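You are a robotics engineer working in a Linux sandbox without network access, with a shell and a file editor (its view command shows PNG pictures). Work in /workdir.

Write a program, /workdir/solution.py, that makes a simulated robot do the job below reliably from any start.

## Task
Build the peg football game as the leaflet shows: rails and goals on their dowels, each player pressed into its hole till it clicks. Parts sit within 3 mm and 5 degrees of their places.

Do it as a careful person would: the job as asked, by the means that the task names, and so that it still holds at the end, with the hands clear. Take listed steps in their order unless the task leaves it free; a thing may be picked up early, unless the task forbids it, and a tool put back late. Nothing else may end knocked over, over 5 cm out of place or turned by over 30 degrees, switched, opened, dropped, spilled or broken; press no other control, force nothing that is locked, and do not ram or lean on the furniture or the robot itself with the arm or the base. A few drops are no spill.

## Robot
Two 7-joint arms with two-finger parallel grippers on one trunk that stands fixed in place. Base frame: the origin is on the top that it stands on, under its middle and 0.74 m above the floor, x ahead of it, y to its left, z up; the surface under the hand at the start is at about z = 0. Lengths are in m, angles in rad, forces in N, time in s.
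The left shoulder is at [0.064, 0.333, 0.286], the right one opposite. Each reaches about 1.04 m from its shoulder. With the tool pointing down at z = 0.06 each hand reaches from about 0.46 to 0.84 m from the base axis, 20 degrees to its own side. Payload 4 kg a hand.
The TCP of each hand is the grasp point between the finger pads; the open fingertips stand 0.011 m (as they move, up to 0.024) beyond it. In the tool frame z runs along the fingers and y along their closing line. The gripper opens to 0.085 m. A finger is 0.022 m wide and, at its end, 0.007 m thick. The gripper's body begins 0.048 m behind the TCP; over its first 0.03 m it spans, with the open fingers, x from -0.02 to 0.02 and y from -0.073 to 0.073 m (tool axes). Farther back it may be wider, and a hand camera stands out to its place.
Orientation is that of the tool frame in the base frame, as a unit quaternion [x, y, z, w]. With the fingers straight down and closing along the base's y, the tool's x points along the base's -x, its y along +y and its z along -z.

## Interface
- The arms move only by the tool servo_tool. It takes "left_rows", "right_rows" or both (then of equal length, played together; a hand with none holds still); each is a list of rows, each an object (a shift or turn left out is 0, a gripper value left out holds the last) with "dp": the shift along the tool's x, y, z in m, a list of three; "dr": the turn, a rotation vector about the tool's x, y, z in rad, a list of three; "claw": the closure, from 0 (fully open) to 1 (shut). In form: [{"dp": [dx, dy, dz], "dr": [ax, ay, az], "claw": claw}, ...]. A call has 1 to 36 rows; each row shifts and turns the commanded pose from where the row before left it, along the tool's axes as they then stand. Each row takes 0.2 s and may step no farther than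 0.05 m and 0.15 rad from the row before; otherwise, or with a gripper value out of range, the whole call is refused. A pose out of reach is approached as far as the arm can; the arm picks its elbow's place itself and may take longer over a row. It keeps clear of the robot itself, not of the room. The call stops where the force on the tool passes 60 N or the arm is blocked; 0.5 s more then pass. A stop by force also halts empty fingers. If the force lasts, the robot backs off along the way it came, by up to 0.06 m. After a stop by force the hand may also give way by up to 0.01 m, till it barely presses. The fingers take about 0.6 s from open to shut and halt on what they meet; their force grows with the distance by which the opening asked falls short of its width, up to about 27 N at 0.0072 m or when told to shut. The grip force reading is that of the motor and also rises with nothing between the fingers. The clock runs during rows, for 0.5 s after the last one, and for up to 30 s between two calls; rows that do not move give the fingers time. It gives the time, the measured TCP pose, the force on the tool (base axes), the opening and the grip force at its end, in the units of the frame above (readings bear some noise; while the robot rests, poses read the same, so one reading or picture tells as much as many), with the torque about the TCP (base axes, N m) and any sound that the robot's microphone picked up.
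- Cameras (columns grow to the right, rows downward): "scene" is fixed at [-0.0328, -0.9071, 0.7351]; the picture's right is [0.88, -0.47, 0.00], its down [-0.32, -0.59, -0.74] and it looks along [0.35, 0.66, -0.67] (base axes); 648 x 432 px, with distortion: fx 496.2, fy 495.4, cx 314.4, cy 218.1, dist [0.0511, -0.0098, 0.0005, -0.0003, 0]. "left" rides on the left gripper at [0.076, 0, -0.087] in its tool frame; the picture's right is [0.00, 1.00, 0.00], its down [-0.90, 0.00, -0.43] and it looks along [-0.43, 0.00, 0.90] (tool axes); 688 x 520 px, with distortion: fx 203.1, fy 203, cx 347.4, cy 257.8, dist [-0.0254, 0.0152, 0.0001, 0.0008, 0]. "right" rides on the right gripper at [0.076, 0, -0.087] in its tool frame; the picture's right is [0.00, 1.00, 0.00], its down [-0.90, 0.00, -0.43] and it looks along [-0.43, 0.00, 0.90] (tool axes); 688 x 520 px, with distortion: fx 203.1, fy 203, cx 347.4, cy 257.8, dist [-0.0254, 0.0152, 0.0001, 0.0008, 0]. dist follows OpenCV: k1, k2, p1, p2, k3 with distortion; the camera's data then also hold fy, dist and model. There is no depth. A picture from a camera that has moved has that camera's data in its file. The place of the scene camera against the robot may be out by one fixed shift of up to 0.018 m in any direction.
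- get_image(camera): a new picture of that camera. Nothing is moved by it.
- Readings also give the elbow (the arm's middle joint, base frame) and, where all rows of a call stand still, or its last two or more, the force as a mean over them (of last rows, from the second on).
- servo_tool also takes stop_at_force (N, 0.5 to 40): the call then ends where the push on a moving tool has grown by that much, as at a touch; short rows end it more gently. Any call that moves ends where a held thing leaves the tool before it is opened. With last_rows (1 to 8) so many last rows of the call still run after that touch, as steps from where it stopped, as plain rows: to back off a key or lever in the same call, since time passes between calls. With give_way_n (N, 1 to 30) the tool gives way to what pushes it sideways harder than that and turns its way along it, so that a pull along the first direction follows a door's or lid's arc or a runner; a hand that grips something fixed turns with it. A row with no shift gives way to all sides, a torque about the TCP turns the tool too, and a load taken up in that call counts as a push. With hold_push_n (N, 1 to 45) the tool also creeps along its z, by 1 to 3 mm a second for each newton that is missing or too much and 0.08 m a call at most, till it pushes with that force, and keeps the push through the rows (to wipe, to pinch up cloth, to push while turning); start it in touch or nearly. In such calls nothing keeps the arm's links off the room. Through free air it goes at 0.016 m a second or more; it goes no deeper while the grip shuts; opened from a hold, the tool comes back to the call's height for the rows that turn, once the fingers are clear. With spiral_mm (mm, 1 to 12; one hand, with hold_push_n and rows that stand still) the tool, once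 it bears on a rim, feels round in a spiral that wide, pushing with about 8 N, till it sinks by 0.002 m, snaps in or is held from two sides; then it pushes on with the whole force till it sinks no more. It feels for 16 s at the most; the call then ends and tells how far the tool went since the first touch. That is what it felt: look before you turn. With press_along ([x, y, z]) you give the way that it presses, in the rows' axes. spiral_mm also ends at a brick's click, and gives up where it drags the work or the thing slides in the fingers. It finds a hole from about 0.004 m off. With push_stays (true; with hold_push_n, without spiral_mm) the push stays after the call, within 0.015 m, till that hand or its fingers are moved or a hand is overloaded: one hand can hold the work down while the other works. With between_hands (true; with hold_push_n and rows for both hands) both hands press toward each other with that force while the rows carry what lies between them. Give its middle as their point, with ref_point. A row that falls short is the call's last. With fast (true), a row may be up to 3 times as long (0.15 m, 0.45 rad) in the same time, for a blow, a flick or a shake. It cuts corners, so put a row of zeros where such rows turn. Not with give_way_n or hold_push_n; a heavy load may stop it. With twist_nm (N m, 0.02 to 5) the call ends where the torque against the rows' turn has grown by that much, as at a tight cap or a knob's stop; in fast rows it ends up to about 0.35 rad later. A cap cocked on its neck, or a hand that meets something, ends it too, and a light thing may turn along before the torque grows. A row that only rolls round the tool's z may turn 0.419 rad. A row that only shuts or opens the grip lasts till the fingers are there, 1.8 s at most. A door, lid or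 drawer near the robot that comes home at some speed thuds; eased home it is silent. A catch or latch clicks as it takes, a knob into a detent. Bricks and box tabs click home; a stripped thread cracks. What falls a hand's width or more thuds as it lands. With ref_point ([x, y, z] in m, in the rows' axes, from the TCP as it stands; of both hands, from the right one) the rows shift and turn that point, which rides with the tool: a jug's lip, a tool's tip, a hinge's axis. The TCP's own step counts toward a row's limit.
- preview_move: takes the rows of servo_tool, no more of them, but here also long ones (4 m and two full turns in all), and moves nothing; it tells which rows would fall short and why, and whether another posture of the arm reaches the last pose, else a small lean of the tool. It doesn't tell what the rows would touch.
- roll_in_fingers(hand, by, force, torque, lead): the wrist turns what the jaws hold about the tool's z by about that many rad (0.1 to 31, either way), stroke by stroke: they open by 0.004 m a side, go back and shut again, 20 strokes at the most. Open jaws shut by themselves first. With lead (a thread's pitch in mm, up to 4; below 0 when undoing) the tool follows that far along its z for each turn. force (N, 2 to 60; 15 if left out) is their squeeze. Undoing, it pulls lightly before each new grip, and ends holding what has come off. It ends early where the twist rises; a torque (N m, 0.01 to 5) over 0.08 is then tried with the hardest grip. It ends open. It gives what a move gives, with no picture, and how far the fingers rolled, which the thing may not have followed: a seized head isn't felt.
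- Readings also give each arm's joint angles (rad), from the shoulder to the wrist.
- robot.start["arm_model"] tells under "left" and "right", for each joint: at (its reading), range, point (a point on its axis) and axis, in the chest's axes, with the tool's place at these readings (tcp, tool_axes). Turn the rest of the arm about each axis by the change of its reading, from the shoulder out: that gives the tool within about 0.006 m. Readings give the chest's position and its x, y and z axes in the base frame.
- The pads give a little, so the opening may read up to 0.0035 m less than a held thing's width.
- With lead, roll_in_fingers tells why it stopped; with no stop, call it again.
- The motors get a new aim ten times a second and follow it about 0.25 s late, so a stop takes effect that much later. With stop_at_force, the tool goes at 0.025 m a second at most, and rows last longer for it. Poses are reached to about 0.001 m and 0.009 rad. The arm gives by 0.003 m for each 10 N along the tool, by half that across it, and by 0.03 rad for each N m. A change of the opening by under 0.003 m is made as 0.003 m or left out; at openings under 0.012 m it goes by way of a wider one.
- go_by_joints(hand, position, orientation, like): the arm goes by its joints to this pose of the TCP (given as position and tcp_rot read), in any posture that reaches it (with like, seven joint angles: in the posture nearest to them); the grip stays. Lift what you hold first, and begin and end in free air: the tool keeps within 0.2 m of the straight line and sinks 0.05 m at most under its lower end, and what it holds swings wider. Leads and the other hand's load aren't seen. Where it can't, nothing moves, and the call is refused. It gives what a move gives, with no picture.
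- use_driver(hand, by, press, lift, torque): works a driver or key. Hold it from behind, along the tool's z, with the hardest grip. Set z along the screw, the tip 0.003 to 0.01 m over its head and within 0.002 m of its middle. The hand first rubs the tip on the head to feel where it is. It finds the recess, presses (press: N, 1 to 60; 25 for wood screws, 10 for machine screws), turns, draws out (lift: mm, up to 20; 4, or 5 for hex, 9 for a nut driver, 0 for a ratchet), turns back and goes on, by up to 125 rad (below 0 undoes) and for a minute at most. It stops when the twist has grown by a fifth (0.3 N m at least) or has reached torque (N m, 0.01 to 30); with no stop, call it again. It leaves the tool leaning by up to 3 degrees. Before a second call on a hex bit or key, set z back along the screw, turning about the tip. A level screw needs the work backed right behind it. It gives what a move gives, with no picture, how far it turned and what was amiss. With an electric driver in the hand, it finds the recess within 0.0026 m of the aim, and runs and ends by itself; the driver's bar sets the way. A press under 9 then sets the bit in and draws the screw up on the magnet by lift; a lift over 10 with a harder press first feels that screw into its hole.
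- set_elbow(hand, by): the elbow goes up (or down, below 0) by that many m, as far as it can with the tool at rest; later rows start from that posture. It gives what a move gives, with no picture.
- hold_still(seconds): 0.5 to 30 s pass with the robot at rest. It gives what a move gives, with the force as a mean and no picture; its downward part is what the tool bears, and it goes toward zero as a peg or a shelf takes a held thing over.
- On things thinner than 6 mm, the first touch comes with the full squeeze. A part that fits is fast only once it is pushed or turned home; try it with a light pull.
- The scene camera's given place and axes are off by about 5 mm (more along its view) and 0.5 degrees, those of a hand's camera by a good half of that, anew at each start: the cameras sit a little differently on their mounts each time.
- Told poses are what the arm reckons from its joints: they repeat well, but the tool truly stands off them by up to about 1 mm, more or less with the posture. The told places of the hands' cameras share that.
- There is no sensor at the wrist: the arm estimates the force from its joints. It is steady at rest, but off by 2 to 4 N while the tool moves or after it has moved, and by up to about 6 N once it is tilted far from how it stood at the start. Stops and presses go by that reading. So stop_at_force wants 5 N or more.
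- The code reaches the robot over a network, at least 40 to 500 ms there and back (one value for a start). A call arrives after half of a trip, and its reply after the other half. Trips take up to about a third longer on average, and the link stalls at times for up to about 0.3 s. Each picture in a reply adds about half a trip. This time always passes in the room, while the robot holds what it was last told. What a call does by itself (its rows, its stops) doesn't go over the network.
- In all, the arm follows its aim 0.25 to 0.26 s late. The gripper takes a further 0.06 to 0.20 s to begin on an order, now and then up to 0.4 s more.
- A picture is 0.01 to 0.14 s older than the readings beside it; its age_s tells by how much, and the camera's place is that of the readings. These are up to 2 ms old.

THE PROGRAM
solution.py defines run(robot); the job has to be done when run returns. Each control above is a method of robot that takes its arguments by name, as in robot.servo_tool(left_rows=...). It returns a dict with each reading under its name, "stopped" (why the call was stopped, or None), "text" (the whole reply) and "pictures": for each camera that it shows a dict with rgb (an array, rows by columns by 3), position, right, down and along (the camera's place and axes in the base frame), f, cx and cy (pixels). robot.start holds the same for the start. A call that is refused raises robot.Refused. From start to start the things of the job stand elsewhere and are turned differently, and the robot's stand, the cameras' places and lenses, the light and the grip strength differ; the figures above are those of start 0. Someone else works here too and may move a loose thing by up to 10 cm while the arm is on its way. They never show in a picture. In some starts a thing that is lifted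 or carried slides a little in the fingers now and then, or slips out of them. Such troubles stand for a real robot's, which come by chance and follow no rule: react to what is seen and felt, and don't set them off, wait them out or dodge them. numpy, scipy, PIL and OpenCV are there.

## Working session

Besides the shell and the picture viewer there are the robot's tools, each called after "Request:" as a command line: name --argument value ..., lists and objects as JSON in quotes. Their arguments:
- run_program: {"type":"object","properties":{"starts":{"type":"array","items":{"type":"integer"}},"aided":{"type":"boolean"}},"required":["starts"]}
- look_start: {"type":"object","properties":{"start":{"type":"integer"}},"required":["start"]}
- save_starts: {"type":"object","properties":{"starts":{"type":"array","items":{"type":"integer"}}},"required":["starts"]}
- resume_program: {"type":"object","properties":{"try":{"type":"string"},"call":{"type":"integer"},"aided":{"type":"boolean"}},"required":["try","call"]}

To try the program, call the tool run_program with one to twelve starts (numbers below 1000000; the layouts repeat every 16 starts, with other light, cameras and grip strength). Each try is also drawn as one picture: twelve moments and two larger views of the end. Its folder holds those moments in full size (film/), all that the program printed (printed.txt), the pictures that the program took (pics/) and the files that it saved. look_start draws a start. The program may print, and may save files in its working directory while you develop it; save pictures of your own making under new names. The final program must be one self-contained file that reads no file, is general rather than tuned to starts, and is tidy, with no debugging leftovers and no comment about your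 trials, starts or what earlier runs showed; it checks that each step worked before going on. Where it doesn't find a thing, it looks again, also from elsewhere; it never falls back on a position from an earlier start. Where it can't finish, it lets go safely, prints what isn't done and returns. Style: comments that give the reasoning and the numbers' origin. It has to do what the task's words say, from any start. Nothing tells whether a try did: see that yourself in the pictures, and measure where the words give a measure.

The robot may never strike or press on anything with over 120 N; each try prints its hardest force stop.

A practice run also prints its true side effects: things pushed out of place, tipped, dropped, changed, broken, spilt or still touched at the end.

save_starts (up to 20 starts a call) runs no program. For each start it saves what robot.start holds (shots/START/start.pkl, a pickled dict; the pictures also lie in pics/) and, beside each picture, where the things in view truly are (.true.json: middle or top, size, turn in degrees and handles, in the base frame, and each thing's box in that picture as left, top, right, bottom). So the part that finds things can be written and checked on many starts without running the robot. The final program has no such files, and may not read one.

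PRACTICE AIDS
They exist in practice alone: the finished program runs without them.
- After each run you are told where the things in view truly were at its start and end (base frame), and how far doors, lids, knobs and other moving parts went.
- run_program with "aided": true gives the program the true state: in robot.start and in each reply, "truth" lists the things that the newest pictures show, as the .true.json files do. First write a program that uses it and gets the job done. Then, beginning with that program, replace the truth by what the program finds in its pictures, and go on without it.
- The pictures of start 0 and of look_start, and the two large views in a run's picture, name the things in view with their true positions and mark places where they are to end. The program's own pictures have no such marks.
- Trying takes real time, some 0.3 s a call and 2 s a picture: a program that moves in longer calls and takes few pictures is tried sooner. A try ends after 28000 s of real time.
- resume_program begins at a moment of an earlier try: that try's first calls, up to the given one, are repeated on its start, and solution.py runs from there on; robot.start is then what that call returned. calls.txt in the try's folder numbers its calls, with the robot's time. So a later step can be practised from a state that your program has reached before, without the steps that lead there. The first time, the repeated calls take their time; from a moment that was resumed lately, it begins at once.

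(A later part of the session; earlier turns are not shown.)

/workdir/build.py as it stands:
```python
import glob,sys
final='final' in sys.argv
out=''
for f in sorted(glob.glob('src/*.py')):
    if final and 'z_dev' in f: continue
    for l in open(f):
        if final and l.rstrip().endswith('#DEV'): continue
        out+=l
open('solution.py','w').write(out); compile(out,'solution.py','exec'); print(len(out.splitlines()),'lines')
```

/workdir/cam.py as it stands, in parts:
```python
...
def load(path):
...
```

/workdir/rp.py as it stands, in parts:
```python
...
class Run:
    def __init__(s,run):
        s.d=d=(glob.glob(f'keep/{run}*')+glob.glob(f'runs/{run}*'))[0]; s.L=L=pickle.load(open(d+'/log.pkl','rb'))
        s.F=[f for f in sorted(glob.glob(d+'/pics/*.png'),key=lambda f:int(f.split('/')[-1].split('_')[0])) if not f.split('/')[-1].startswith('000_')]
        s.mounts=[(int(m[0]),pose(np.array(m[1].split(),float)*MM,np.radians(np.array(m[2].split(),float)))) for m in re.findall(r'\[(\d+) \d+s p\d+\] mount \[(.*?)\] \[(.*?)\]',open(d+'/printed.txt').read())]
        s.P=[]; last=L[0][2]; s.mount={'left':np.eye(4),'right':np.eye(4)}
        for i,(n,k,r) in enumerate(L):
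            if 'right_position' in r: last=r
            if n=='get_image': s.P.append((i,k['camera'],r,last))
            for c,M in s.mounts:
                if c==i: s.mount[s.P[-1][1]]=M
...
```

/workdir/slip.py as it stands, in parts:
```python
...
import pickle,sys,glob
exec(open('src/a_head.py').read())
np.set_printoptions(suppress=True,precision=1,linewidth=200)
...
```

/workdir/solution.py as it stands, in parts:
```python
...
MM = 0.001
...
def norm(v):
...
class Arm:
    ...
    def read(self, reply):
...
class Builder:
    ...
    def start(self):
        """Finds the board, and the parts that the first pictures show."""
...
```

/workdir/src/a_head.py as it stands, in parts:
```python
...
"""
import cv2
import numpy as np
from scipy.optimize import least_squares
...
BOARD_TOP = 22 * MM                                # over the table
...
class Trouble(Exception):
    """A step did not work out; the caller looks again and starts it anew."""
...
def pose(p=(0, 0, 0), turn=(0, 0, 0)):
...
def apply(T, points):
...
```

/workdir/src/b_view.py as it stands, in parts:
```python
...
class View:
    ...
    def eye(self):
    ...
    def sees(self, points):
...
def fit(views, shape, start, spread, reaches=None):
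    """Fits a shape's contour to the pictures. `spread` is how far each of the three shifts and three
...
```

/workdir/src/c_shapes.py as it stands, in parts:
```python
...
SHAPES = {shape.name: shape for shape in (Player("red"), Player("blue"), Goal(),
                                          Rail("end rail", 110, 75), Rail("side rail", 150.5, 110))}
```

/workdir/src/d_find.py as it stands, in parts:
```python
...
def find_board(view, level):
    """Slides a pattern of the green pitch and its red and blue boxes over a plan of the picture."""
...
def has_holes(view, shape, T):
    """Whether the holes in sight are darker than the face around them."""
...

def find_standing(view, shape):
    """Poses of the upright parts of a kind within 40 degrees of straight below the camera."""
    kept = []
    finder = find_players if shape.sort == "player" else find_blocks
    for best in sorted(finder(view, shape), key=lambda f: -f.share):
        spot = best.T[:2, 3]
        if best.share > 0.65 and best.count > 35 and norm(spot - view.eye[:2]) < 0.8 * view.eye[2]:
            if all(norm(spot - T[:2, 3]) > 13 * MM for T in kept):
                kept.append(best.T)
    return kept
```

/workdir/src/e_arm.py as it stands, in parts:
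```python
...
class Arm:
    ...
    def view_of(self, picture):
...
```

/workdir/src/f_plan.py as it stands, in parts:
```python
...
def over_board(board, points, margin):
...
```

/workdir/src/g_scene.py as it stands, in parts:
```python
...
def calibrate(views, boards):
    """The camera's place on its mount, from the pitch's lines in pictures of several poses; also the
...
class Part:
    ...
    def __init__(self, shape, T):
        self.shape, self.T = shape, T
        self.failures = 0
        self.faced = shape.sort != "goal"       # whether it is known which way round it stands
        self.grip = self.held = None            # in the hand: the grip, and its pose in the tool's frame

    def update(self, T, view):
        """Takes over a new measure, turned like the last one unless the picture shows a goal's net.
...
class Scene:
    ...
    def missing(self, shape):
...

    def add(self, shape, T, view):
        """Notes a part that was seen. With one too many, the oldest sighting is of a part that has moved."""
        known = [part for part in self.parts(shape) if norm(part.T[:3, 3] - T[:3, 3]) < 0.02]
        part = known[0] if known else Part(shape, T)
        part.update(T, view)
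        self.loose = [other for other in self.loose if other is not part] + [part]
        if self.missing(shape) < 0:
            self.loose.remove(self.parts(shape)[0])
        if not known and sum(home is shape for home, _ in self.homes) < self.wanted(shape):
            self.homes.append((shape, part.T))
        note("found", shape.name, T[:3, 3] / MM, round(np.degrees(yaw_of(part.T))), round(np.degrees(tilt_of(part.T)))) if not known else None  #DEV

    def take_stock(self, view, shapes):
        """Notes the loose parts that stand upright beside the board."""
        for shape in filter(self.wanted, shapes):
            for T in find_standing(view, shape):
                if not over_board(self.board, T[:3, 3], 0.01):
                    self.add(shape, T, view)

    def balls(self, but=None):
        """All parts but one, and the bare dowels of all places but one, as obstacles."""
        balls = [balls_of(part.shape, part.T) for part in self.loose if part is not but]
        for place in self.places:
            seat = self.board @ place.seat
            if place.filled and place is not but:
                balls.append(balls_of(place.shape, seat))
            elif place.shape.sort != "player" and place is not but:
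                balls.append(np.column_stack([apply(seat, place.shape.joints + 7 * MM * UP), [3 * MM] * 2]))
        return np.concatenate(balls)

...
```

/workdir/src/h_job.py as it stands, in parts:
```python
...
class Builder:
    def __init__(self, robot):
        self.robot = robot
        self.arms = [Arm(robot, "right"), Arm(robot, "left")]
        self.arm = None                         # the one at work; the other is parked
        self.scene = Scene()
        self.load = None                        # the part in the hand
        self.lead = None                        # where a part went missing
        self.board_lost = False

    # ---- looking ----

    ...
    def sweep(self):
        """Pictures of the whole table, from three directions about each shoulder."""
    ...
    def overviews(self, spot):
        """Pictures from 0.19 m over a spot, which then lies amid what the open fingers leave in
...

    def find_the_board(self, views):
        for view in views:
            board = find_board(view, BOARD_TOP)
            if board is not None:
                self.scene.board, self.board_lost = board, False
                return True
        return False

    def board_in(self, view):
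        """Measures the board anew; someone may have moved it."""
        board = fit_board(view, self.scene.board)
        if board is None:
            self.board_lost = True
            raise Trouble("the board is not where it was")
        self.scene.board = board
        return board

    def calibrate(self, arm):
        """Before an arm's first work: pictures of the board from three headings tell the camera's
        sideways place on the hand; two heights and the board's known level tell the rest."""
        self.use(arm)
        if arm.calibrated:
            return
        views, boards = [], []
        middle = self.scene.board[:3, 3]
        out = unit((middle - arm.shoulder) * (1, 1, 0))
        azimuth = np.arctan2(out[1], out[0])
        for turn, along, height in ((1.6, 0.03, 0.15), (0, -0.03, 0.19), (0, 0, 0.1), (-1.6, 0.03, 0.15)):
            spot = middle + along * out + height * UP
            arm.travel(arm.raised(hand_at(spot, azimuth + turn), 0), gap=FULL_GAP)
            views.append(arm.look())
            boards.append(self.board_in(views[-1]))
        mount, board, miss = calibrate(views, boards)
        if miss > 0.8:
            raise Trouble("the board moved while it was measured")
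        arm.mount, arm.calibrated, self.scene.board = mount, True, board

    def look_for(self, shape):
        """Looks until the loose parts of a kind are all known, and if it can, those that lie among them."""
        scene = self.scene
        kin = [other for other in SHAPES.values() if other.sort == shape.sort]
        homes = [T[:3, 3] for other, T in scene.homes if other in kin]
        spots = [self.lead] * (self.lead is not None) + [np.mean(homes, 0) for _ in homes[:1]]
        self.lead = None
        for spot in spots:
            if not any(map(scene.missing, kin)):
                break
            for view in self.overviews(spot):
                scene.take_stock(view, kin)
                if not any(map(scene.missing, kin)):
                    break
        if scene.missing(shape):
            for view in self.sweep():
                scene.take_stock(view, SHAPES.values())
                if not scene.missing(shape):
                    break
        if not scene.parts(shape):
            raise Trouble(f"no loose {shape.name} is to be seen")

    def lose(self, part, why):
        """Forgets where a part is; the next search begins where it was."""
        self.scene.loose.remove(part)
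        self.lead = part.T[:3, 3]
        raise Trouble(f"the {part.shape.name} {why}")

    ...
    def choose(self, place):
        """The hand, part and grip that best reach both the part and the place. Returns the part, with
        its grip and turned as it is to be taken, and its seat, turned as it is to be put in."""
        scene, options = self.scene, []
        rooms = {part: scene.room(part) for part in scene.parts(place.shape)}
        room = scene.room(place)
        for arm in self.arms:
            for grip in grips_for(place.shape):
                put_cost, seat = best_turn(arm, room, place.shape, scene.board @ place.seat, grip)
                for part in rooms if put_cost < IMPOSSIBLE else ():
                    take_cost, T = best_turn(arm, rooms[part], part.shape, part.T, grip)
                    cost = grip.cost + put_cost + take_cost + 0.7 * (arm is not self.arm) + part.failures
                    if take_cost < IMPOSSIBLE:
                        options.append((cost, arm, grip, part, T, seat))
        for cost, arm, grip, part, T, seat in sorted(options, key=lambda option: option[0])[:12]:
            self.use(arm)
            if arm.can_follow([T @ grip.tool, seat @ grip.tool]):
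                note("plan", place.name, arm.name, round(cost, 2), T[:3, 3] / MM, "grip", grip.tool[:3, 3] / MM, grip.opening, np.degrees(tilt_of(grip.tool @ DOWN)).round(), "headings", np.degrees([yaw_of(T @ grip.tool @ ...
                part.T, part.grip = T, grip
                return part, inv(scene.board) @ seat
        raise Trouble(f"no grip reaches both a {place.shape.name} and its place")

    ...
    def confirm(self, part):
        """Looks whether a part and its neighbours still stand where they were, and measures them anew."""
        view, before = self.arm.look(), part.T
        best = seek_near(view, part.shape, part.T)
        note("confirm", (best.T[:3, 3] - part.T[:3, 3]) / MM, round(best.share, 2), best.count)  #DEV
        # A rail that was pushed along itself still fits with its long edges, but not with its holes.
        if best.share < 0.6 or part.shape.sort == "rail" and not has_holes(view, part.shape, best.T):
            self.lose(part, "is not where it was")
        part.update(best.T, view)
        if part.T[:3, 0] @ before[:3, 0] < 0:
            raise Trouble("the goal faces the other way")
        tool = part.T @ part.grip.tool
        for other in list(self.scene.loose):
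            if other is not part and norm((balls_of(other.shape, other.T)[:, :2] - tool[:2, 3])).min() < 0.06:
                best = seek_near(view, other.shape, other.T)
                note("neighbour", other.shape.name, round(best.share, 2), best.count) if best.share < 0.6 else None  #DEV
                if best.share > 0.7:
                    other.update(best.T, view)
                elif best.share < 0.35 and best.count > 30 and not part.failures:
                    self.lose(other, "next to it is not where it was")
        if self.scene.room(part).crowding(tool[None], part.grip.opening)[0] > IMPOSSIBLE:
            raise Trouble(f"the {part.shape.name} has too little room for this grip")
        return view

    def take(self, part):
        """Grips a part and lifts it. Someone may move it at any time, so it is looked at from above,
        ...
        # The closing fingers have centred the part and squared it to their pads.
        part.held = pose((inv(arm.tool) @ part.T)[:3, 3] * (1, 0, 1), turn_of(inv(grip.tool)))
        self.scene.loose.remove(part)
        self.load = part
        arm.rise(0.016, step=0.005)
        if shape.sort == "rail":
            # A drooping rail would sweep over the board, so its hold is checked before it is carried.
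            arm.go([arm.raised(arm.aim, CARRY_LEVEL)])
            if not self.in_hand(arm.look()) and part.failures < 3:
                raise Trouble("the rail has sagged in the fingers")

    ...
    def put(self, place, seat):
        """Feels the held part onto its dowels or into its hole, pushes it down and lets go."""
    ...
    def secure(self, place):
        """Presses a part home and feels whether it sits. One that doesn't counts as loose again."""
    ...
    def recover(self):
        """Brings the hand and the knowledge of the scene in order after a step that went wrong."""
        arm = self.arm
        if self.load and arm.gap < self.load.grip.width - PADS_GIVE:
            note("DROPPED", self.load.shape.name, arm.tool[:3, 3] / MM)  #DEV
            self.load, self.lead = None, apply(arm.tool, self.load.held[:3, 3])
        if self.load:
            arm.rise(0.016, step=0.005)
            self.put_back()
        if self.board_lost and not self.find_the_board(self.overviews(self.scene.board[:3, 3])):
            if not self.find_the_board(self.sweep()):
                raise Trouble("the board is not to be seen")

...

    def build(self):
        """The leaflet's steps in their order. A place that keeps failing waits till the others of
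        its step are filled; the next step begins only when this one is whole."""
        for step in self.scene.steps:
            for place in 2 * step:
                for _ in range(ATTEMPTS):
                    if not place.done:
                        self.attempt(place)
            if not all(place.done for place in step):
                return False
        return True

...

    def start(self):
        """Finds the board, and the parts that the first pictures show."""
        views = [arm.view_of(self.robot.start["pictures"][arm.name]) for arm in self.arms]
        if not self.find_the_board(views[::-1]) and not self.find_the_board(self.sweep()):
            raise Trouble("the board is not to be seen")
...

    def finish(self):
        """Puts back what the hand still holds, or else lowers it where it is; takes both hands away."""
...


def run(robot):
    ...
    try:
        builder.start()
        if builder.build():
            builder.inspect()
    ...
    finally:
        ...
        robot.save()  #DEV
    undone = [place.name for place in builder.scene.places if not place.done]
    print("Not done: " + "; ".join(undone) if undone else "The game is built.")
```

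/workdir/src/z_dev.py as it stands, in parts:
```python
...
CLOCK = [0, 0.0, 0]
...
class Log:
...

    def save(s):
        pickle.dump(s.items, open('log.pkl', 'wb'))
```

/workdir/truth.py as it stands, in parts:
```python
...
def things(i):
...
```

```bash
cd /workdir && sed -i 's/BOARD_TOP \* over_board(self.board, outline, 2 \* MM)/self.board[2, 3] * over_board(self.board, outline, 2 * MM)/' src/f_plan.py && python3 build.py && (python3 t_plan.py 0 2 3 5 6 8 > v/p1.txt 2>&1 &  python3 t_plan.py 9 10 11 12 13 14 15 > v/p2.txt 2>&1; wait); cat v/p1.txt v/p2.txt | cut -c1-220
```

```text
1537 lines
===== 0 [3, 1, 0, 0, 0] 10.7
7.5 0.478 0.7 [('r', 0.14, 8, 0, 80), ('r', 0.41, 10, 1, 80), ('r', 1.14, 8, -60, 28), ('r', 1.16, 8, -60, 28), ('r', 0.18, 8, 2, 28), ('r', 0.64, 22, 7, 28)]
===== 2 [3, 1, 0, 0, 0] 11.1
7.5 0.46 0.7 [('r', 0.24, 0, 0, 80), ('r', 1.02, 15, 1, 80), ('r', 1.16, 8, -60, 28), ('r', 1.15, 0, 62, 28), ('r', 0.44, 15, 4, 28), ('r', 0.14, 0, 0, 28)]
===== 3 [0, 0, 0, 2, 2] 10.6
7.2 0.458 0.7 [('r', 0.33, 0, 0, 80), ('r', 1.74, 20, 1, 80), ('r', 6.03, 15, 74, 20), ('r', 1.14, 0, 62, 28), ('l', 0.72, 0, 0, 28), ('l', 0.03, 0, 0, 28)]
===== 5 [3, 1, 0, 2, 2] 10.0
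7.6 0.48 0.7 [('r', 0.35, 8, 0, 80), ('r', 3.43, 20, -1, 80), ('r', 3.82, 8, 72, 28), ('r', 1.29, 8, 64, 28), ('r', 0.07, 0, 0, 28), ('r', 0.12, 8, 2, 28)]
===== 6 [0, 0, 0, 0, 0] 11.8
7.5 0.447 0.7 [('r', 0.23, 0, 0, 80), ('r', 1.28, 8, 0, 80), ('r', 1.16, 8, -60, 28), ('r', 1.19, 0, 62, 28), ('r', 0.35, 15, 4, 28), ('r', 4.04, 0, 0, 28)]
===== 8 [0, 0, 0, 0, 0] 9.2
7.3 0.472 26.56 [('r', 0.23, 8, 0, 80), ('r', 0.69, 0, 0, 80), ('r', 1.16, 8, -60, 28), ('r', 1.15, 0, 62, 28), ('r', 0.62, 22, 7, 28), ('r', 0.11, 0, 0, 28)]
===== 9 [0, 0, 0, 2, 1] 10.3
8.8 0.484 23.7 [('r', 0.28, 0, 0, 80), ('r', 2.2, 20, -1, 80), ('r', 1.17, 8, -60, 28), ('r', 1.3, 0, 62, 28), ('r', 0.08, 0, 0, 28), ('r', 0.15, 8, 2, 28)]
===== 10 [4, 1, 0, 0, 1] 11.0
8.0 0.452 0.7 [('l', 0.11, 0, 0, 80), ('l', 1.42, 0, 0, 80), ('r', 1.95, 0, 62, 28), ('l', 2.63, 0, 62, 28), ('l', 0.11, 8, 2, 28), ('l', 0.09, 8, 2, 28)]
===== 11 [3, 1, 0, 0, 0] 10.6
8.1 0.55 0.7 [('l', 0.28, 0, 0, 80), ('l', 0.12, 0, 0, 80), ('l', 1.15, 0, 62, 28), ('r', 2.07, 8, 72, 28), ('l', 0.79, 8, 2, 28), ('l', 0.1, 0, 0, 28)]
===== 12 [0, 0, 0, 2, 2] 10.1
7.4 0.477 0.7 [('r', 0.22, 0, 0, 80), ('r', 0.36, 10, 1, 80), ('r', 1.16, 8, -60, 28), ('r', 1.15, 8, -60, 28), ('r', 0.3, 15, 4, 28), ('r', 1.12, 8, 2, 28)]
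===== 13 [0, 0, 0, 2, 2] 11.9
7.9 0.477 0.7 [('r', 0.26, 0, 0, 80), ('r', 3.05, 15, -1, 80), ('r', 1.16, 8, -60, 28), ('r', 1.15, 0, 62, 28), ('r', 0.41, 15, 4, 28), ('r', 0.1, 0, 0, 28)]
===== 14 [0, 0, 0, 0, 0] 9.3
7.7 0.47 0.7 [('r', 0.24, 0, 0, 80), ('r', 0.52, 8, 0, 80), ('r', 1.16, 8, -60, 28), ('r', 1.15, 0, 62, 28), ('r', 0.32, 15, 4, 28), ('r', 0.11, 0, 0, 28)]
===== 15 [0, 0, 0, 0, 0] 10.8
7.3 0.466 0.7 [('r', 0.22, 8, 0, 80), ('r', 0.66, 8, 0, 80), ('r', 1.16, 8, -60, 28), ('r', 1.15, 0, 62, 28), ('l', 0.71, 0, 0, 28), ('l', 0.02, 0, 0, 28)]
```

```bash
cd /workdir && cat > t6.py <<'E'
import pickle,sys,time
exec(open('solution.py').read())
from truth import things
NM={'short end rail':'end rail','long side rail':'side rail'}
class R: pass
def note(*a): pass
for i in map(int,sys.argv[1:]):
    R.start=pickle.load(open(f'shots/{i}/start.pkl','rb')); b=Builder(R()); TT=things(i); sc=b.scene
    b.start(); print('==',i,sc.board[:3,3]/MM,[(t['centre'],t['yaw']) for t in TT if 'board' in t['name']])
    for p in sc.loose:
        c=[t for t in TT if NM.get(t['name'],t['name'])==p.shape.name]
        t=min(c,key=lambda t:norm(p.T[:2,3]-t['centre'][:2]))
        if norm(p.T[:2,3]-t['centre'][:2])>0.006: print(p.shape.name,p.T[:3,3]/MM,t['centre'])
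    print([(t['name'][0],t['centre'][:2]) for t in TT if 'player' in t['name']])
E
python3 t6.py 8 9 11
```

```text
== 8 [ 298.03 -199.01   21.77] [([0.297, -0.198, 0.016], -85.0)]
blue player [ 204.26 -586.17   15.  ] [0.26, -0.536, 0.026]
blue player [ 313.7  -430.88   15.  ] [0.315, -0.484, 0.026]
blue player [ 548.29 -412.92   15.  ] [0.315, -0.484, 0.026]
[('r', [0.315, -0.588]), ('r', [0.26, -0.588]), ('r', [0.205, -0.536]), ('r', [0.315, -0.536]), ('r', [0.205, -0.432]), ('r', [0.205, -0.484]), ('b', [0.26, -0.432]), ('b', [0.26, -0.536]), ('b', [0.315, -0.484])]
== 9 [ 280.14 -151.65   22.71] [([0.282, -0.153, 0.016], 172.0)]
blue player [ 260.43 -485.75   15.  ] [0.26, -0.536, 0.026]
blue player [ 315.21 -433.47   15.  ] [0.315, -0.484, 0.026]
blue player [ 546.95 -381.77   15.  ] [0.315, -0.484, 0.026]
side rail [337.03  87.24   4.34] [0.33, 0.134, 0.014]
[('r', [0.315, -0.588]), ('r', [0.26, -0.588]), ('r', [0.205, -0.536]), ('r', [0.315, -0.536]), ('r', [0.205, -0.432]), ('r', [0.205, -0.484]), ('b', [0.26, -0.432]), ('b', [0.26, -0.536]), ('b', [0.315, -0.484])]
== 11 [261.39  73.71  19.19] [([0.261, 0.076, 0.016], -179.0)]
blue player [ 262.12 -183.91   15.  ] [0.26, -0.132, 0.026]
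blue player [ 316.83 -131.74   15.  ] [0.315, -0.184, 0.026]
red player [550.27  -8.68  15.  ] [0.315, -0.236, 0.026]
side rail [299.84 481.99   3.57] [0.296, 0.488, 0.014]
[('r', [0.315, -0.288]), ('r', [0.26, -0.288]), ('r', [0.205, -0.236]), ('r', [0.315, -0.236]), ('r', [0.205, -0.132]), ('r', [0.205, -0.184]), ('b', [0.26, -0.132]), ('b', [0.26, -0.236]), ('b', [0.315, -0.184])]
```

```bash
cd /workdir && cat > ed.py <<'E'
def sub(f,a,b):
    f='src/'+f; s=open(f).read(); assert s.count(a)==1,(f,s.count(a),a); open(f,'w').write(s.replace(a,b))
def cut(f,a,z,b):
    """replace from the start of a up to (not including) z; z None: to the end"""
    f='src/'+f; s=open(f).read(); assert s.count(a)==1,(f,s.count(a),a); i=s.index(a); j=len(s) if z is None else s.index(z,i+1); open(f,'w').write(s[:i]+b+s[j:])
E
python3 - <<'E'
from ed import *
cut('d_find.py','def find_standing(',None,'''def sightings(view, shape):
    """What looks like an upright part of a kind, within 40 degrees of straight below the camera."""
    if shape not in view.maps:
        fits = (find_players if shape.sort == "player" else find_blocks)(view, shape)
        view.maps[shape] = [best.T for best in fits if best.share > 0.6 and best.count > 35
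                            and norm((best.T[:3, 3] - view.eye)[:2]) < 0.8 * view.eye[2]]
    return view.maps[shape]


def borne_out(views, shape, T):
    """Whether two pictures show a part at a pose. A print on the leaflet fits in one at most, and
    an end rail is told from a side rail by both of its holes."""
    good = [view for view in views for best in [fit([view], shape, T, np.zeros(6), (1.5,))]
            if best.share > 0.55 and best.count > 30]
    if shape.sort == "rail" and good:
        both_in_sight = np.any([view.sees(apply(T, shape.holes)) for view in good], 0).all()
        good = [view for view in good if both_in_sight and has_holes(view, shape, T)]
    return len(good) >= 2


def find_standing(views, shape):
    """Poses of the upright parts of a kind."""
    spread = (0.003, 0.003, 0.002, 0, 0, 0 if shape.sort == "player" else 0.03)
    fits = [fit(views, shape, T, spread) for view in views for T in sightings(view, shape)]
    kept = []
    for best in sorted(fits, key=lambda f: -f.share):
        if all(norm(best.T[:2, 3] - T[:2, 3]) > 13 * MM for T in kept) and borne_out(views, shape, best.T):
            kept.append(best.T)
    return kept
''')
sub('g_scene.py','''    def add(self, shape, T, view):''','''    def add(self, shape, T, views):''')
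sub('g_scene.py','''        part.update(T, view)
''','''        for view in views:
            part.update(T, view)
''')
cut('g_scene.py','    def take_stock(','    def balls(','''    def take_stock(self, views, shapes):
        """Notes the loose parts that stand upright beside the board."""
        for shape in filter(self.wanted, shapes):
            for T in find_standing(views, shape):
                if not over_board(self.board, T[:3, 3], 0.01):
                    self.add(shape, T, views)

''')
cut('h_job.py','    def look_for(','    def lose(','''    def leads(self, kin):
        """Spots at which parts of these kinds may be: where one went missing, where they were laid
        out, and where the first pictures or new ones of the whole table seem to show some."""
        if self.lead is not None:
            spot, self.lead = self.lead, None
            yield spot
        homes = [T[:3, 3] for shape, T in self.scene.homes if shape in kin]
        if homes:
            yield np.mean(homes, 0)
        for view in itertools.chain(self.first_views, self.sweep()):
            spots = [T[:3, 3] for shape in kin if self.scene.missing(shape) for T in sightings(view, shape)]
            spots = [spot for spot in spots if not over_board(self.scene.board, spot, 0.01)]
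            if spots:
                yield np.median(spots, 0)

    def look_for(self, shape):
        """Looks until the loose parts of a kind are all known, and if it can, those that lie among them."""
        scene = self.scene
        kin = [other for other in SHAPES.values() if other.sort == shape.sort]
        if not scene.missing(shape) and self.lead is None:
            return
        for spot in self.leads(kin):
            views = []
            for view in self.overviews(spot):
                views.append(view)
                if len(views) > 1:
                    scene.take_stock(views, kin)
                    if not any(map(scene.missing, kin)):
                        break
            if not scene.missing(shape):
                break

''')
sub('h_job.py','''        self.board_lost = False

    # ---- looking''','''        self.board_lost = True
        self.first_views = [arm.view_of(robot.start["pictures"][arm.name]) for arm in self.arms]

    # ---- looking''')
cut('h_job.py','    def find_the_board(','    def board_in(','''    def find_the_board(self):
        """Where it was, or at first in the first pictures; then all over the table."""
        known = self.scene.board is not None and self.arm.calibrated
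        for view in itertools.chain(self.overviews(self.scene.board[:3, 3]) if known else self.first_views, self.sweep()):
            board = find_board(view, BOARD_TOP)
            if board is not None:
                self.scene.board, self.board_lost = board, False
                self.first_views = self.first_views * (self.arm is None)
                return
        raise Trouble("the board is not to be seen")

''')
cut('h_job.py','        if self.board_lost and not self.find','    def build(','''        if self.board_lost:
            self.find_the_board()

    def attempt(self, name, action, *arguments):
        """Runs an action from an orderly state; a trouble is printed and left to the next attempt."""
        try:
            self.recover()
            action(*arguments)
        except (Trouble, self.robot.Refused) as trouble:
            print(f"{name}: {trouble}")

    def fill(self, place):
        if not place.filled:
            self.look_for(place.shape)
            part, seat = self.choose(place)
            part.tries += 1
            self.calibrate(self.arm)
            self.take(part)
            self.put(place, seat)
        if not place.done:
            self.secure(place)

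''')
sub('h_job.py','self.attempt(place)','self.attempt(place.name, self.fill, place)')
cut('h_job.py','    def start(self):','    def finish(','')
sub('h_job.py','+ part.failures\n','+ part.tries\n')
sub('h_job.py','and not part.failures:','and part.tries == 1:')
sub('h_job.py','part.failures < 3','part.tries < 4')
sub('g_scene.py','self.failures = 0','self.tries = 0')
sub('h_job.py','''        raise Trouble(f"no grip reaches both a {place.shape.name} and its place")''','''        raise Trouble("no grip reaches both the part and its place" if rooms else "no such part is to be seen")''')
cut('h_job.py','    try:\n        builder.start()','    undone =','''    try:
        for shape in reversed(SHAPES.values()):
            builder.attempt(f"the {shape.name}s", builder.look_for, shape)
        if builder.build():
            builder.attempt("the last look", builder.inspect)
            builder.build()
    finally:
        builder.finish()
        robot.save()  #DEV
''')
sub('a_head.py','import cv2\n','import itertools\n\nimport cv2\n')
E
python3 build.py; grep -n "first_views" src/h_job.py
```

```text
1565 lines
19:        self.first_views = [arm.view_of(robot.start["pictures"][arm.name]) for arm in self.arms]
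64:        for view in itertools.chain(self.overviews(self.scene.board[:3, 3]) if known else self.first_views, self.sweep()):
68:                self.first_views = self.first_views * (self.arm is None)
110:        for view in itertools.chain(self.first_views, self.sweep()):
```

```bash
cd /workdir && python3 - <<'E'
from ed import *
cut('h_job.py','    def find_the_board(','    def board_in(','''    def find_the_board(self):
        """In the first pictures, or later where it was; then all over the table."""
        near = self.first_views[::-1] if self.scene.board is None else self.overviews(self.scene.board[:3, 3])
        for view in itertools.chain(near, self.sweep()):
            board = find_board(view, BOARD_TOP)
            if board is not None:
                self.scene.board, self.board_lost = board, False
                return
        raise Trouble("the board is not to be seen")

''')
sub('h_job.py','''        if arm.calibrated:
            return''','''        if arm.calibrated or self.board_lost:
            return''')
sub('z_dev.py','''    def save(s):
        pickle.dump(s.items, open('log.pkl', 'wb'))''','''    def save(s):
        pickle.dump(s.items, open('log.pkl', 'wb'))
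        open('notes.txt', 'w').write(NOTES.getvalue())''')
sub('z_dev.py','''def note(*a):
    print(f"[{CLOCK[0]} {CLOCK[1]:.0f}s p{CLOCK[2]}]", *a)''','''import io, builtins
NOTES = io.StringIO()


def note(*a):
    builtins.print(f"[{CLOCK[0]} {CLOCK[1]:.0f}s p{CLOCK[2]}]", *a, file=NOTES)


def print(*a):
    note("##", *a); builtins.print(f"[{CLOCK[0]}]", str(a[0])[:170])''')
s=open('rp.py').read().replace("open(d+'/printed.txt').read()","open((glob.glob(d+'/notes.txt')+[d+'/printed.txt'])[0]).read()").replace("NM={","print=builtins.print\nnote=lambda *a:None\nNM={")
open('rp.py','w').write(s)
E
python3 build.py; cat > t7.py <<'E'
# a dry run of the searching code on old pictures
exec(open('rp.py').read())
import time
R=Run('011_start21')
v=[R.view(p) for p in (1,2,4)]
for s in SHAPES.values():
    t=time.time(); print(s.name,[(T[:3,3]/MM).round() for T in find_standing(v,s)],[len(sightings(x,s)) for x in v],round(time.time()-t,1))
E
python3 t7.py
```

```text
1573 lines
red player [] [0, 0, 0] 0.2
blue player [] [0, 0, 0] 0.2
goal [] [0, 0, 0] 0.8
end rail [array([321.,  30.,   5.])] [1, 0, 0] 3.3
side rail [] [0, 0, 0] 5.2
```

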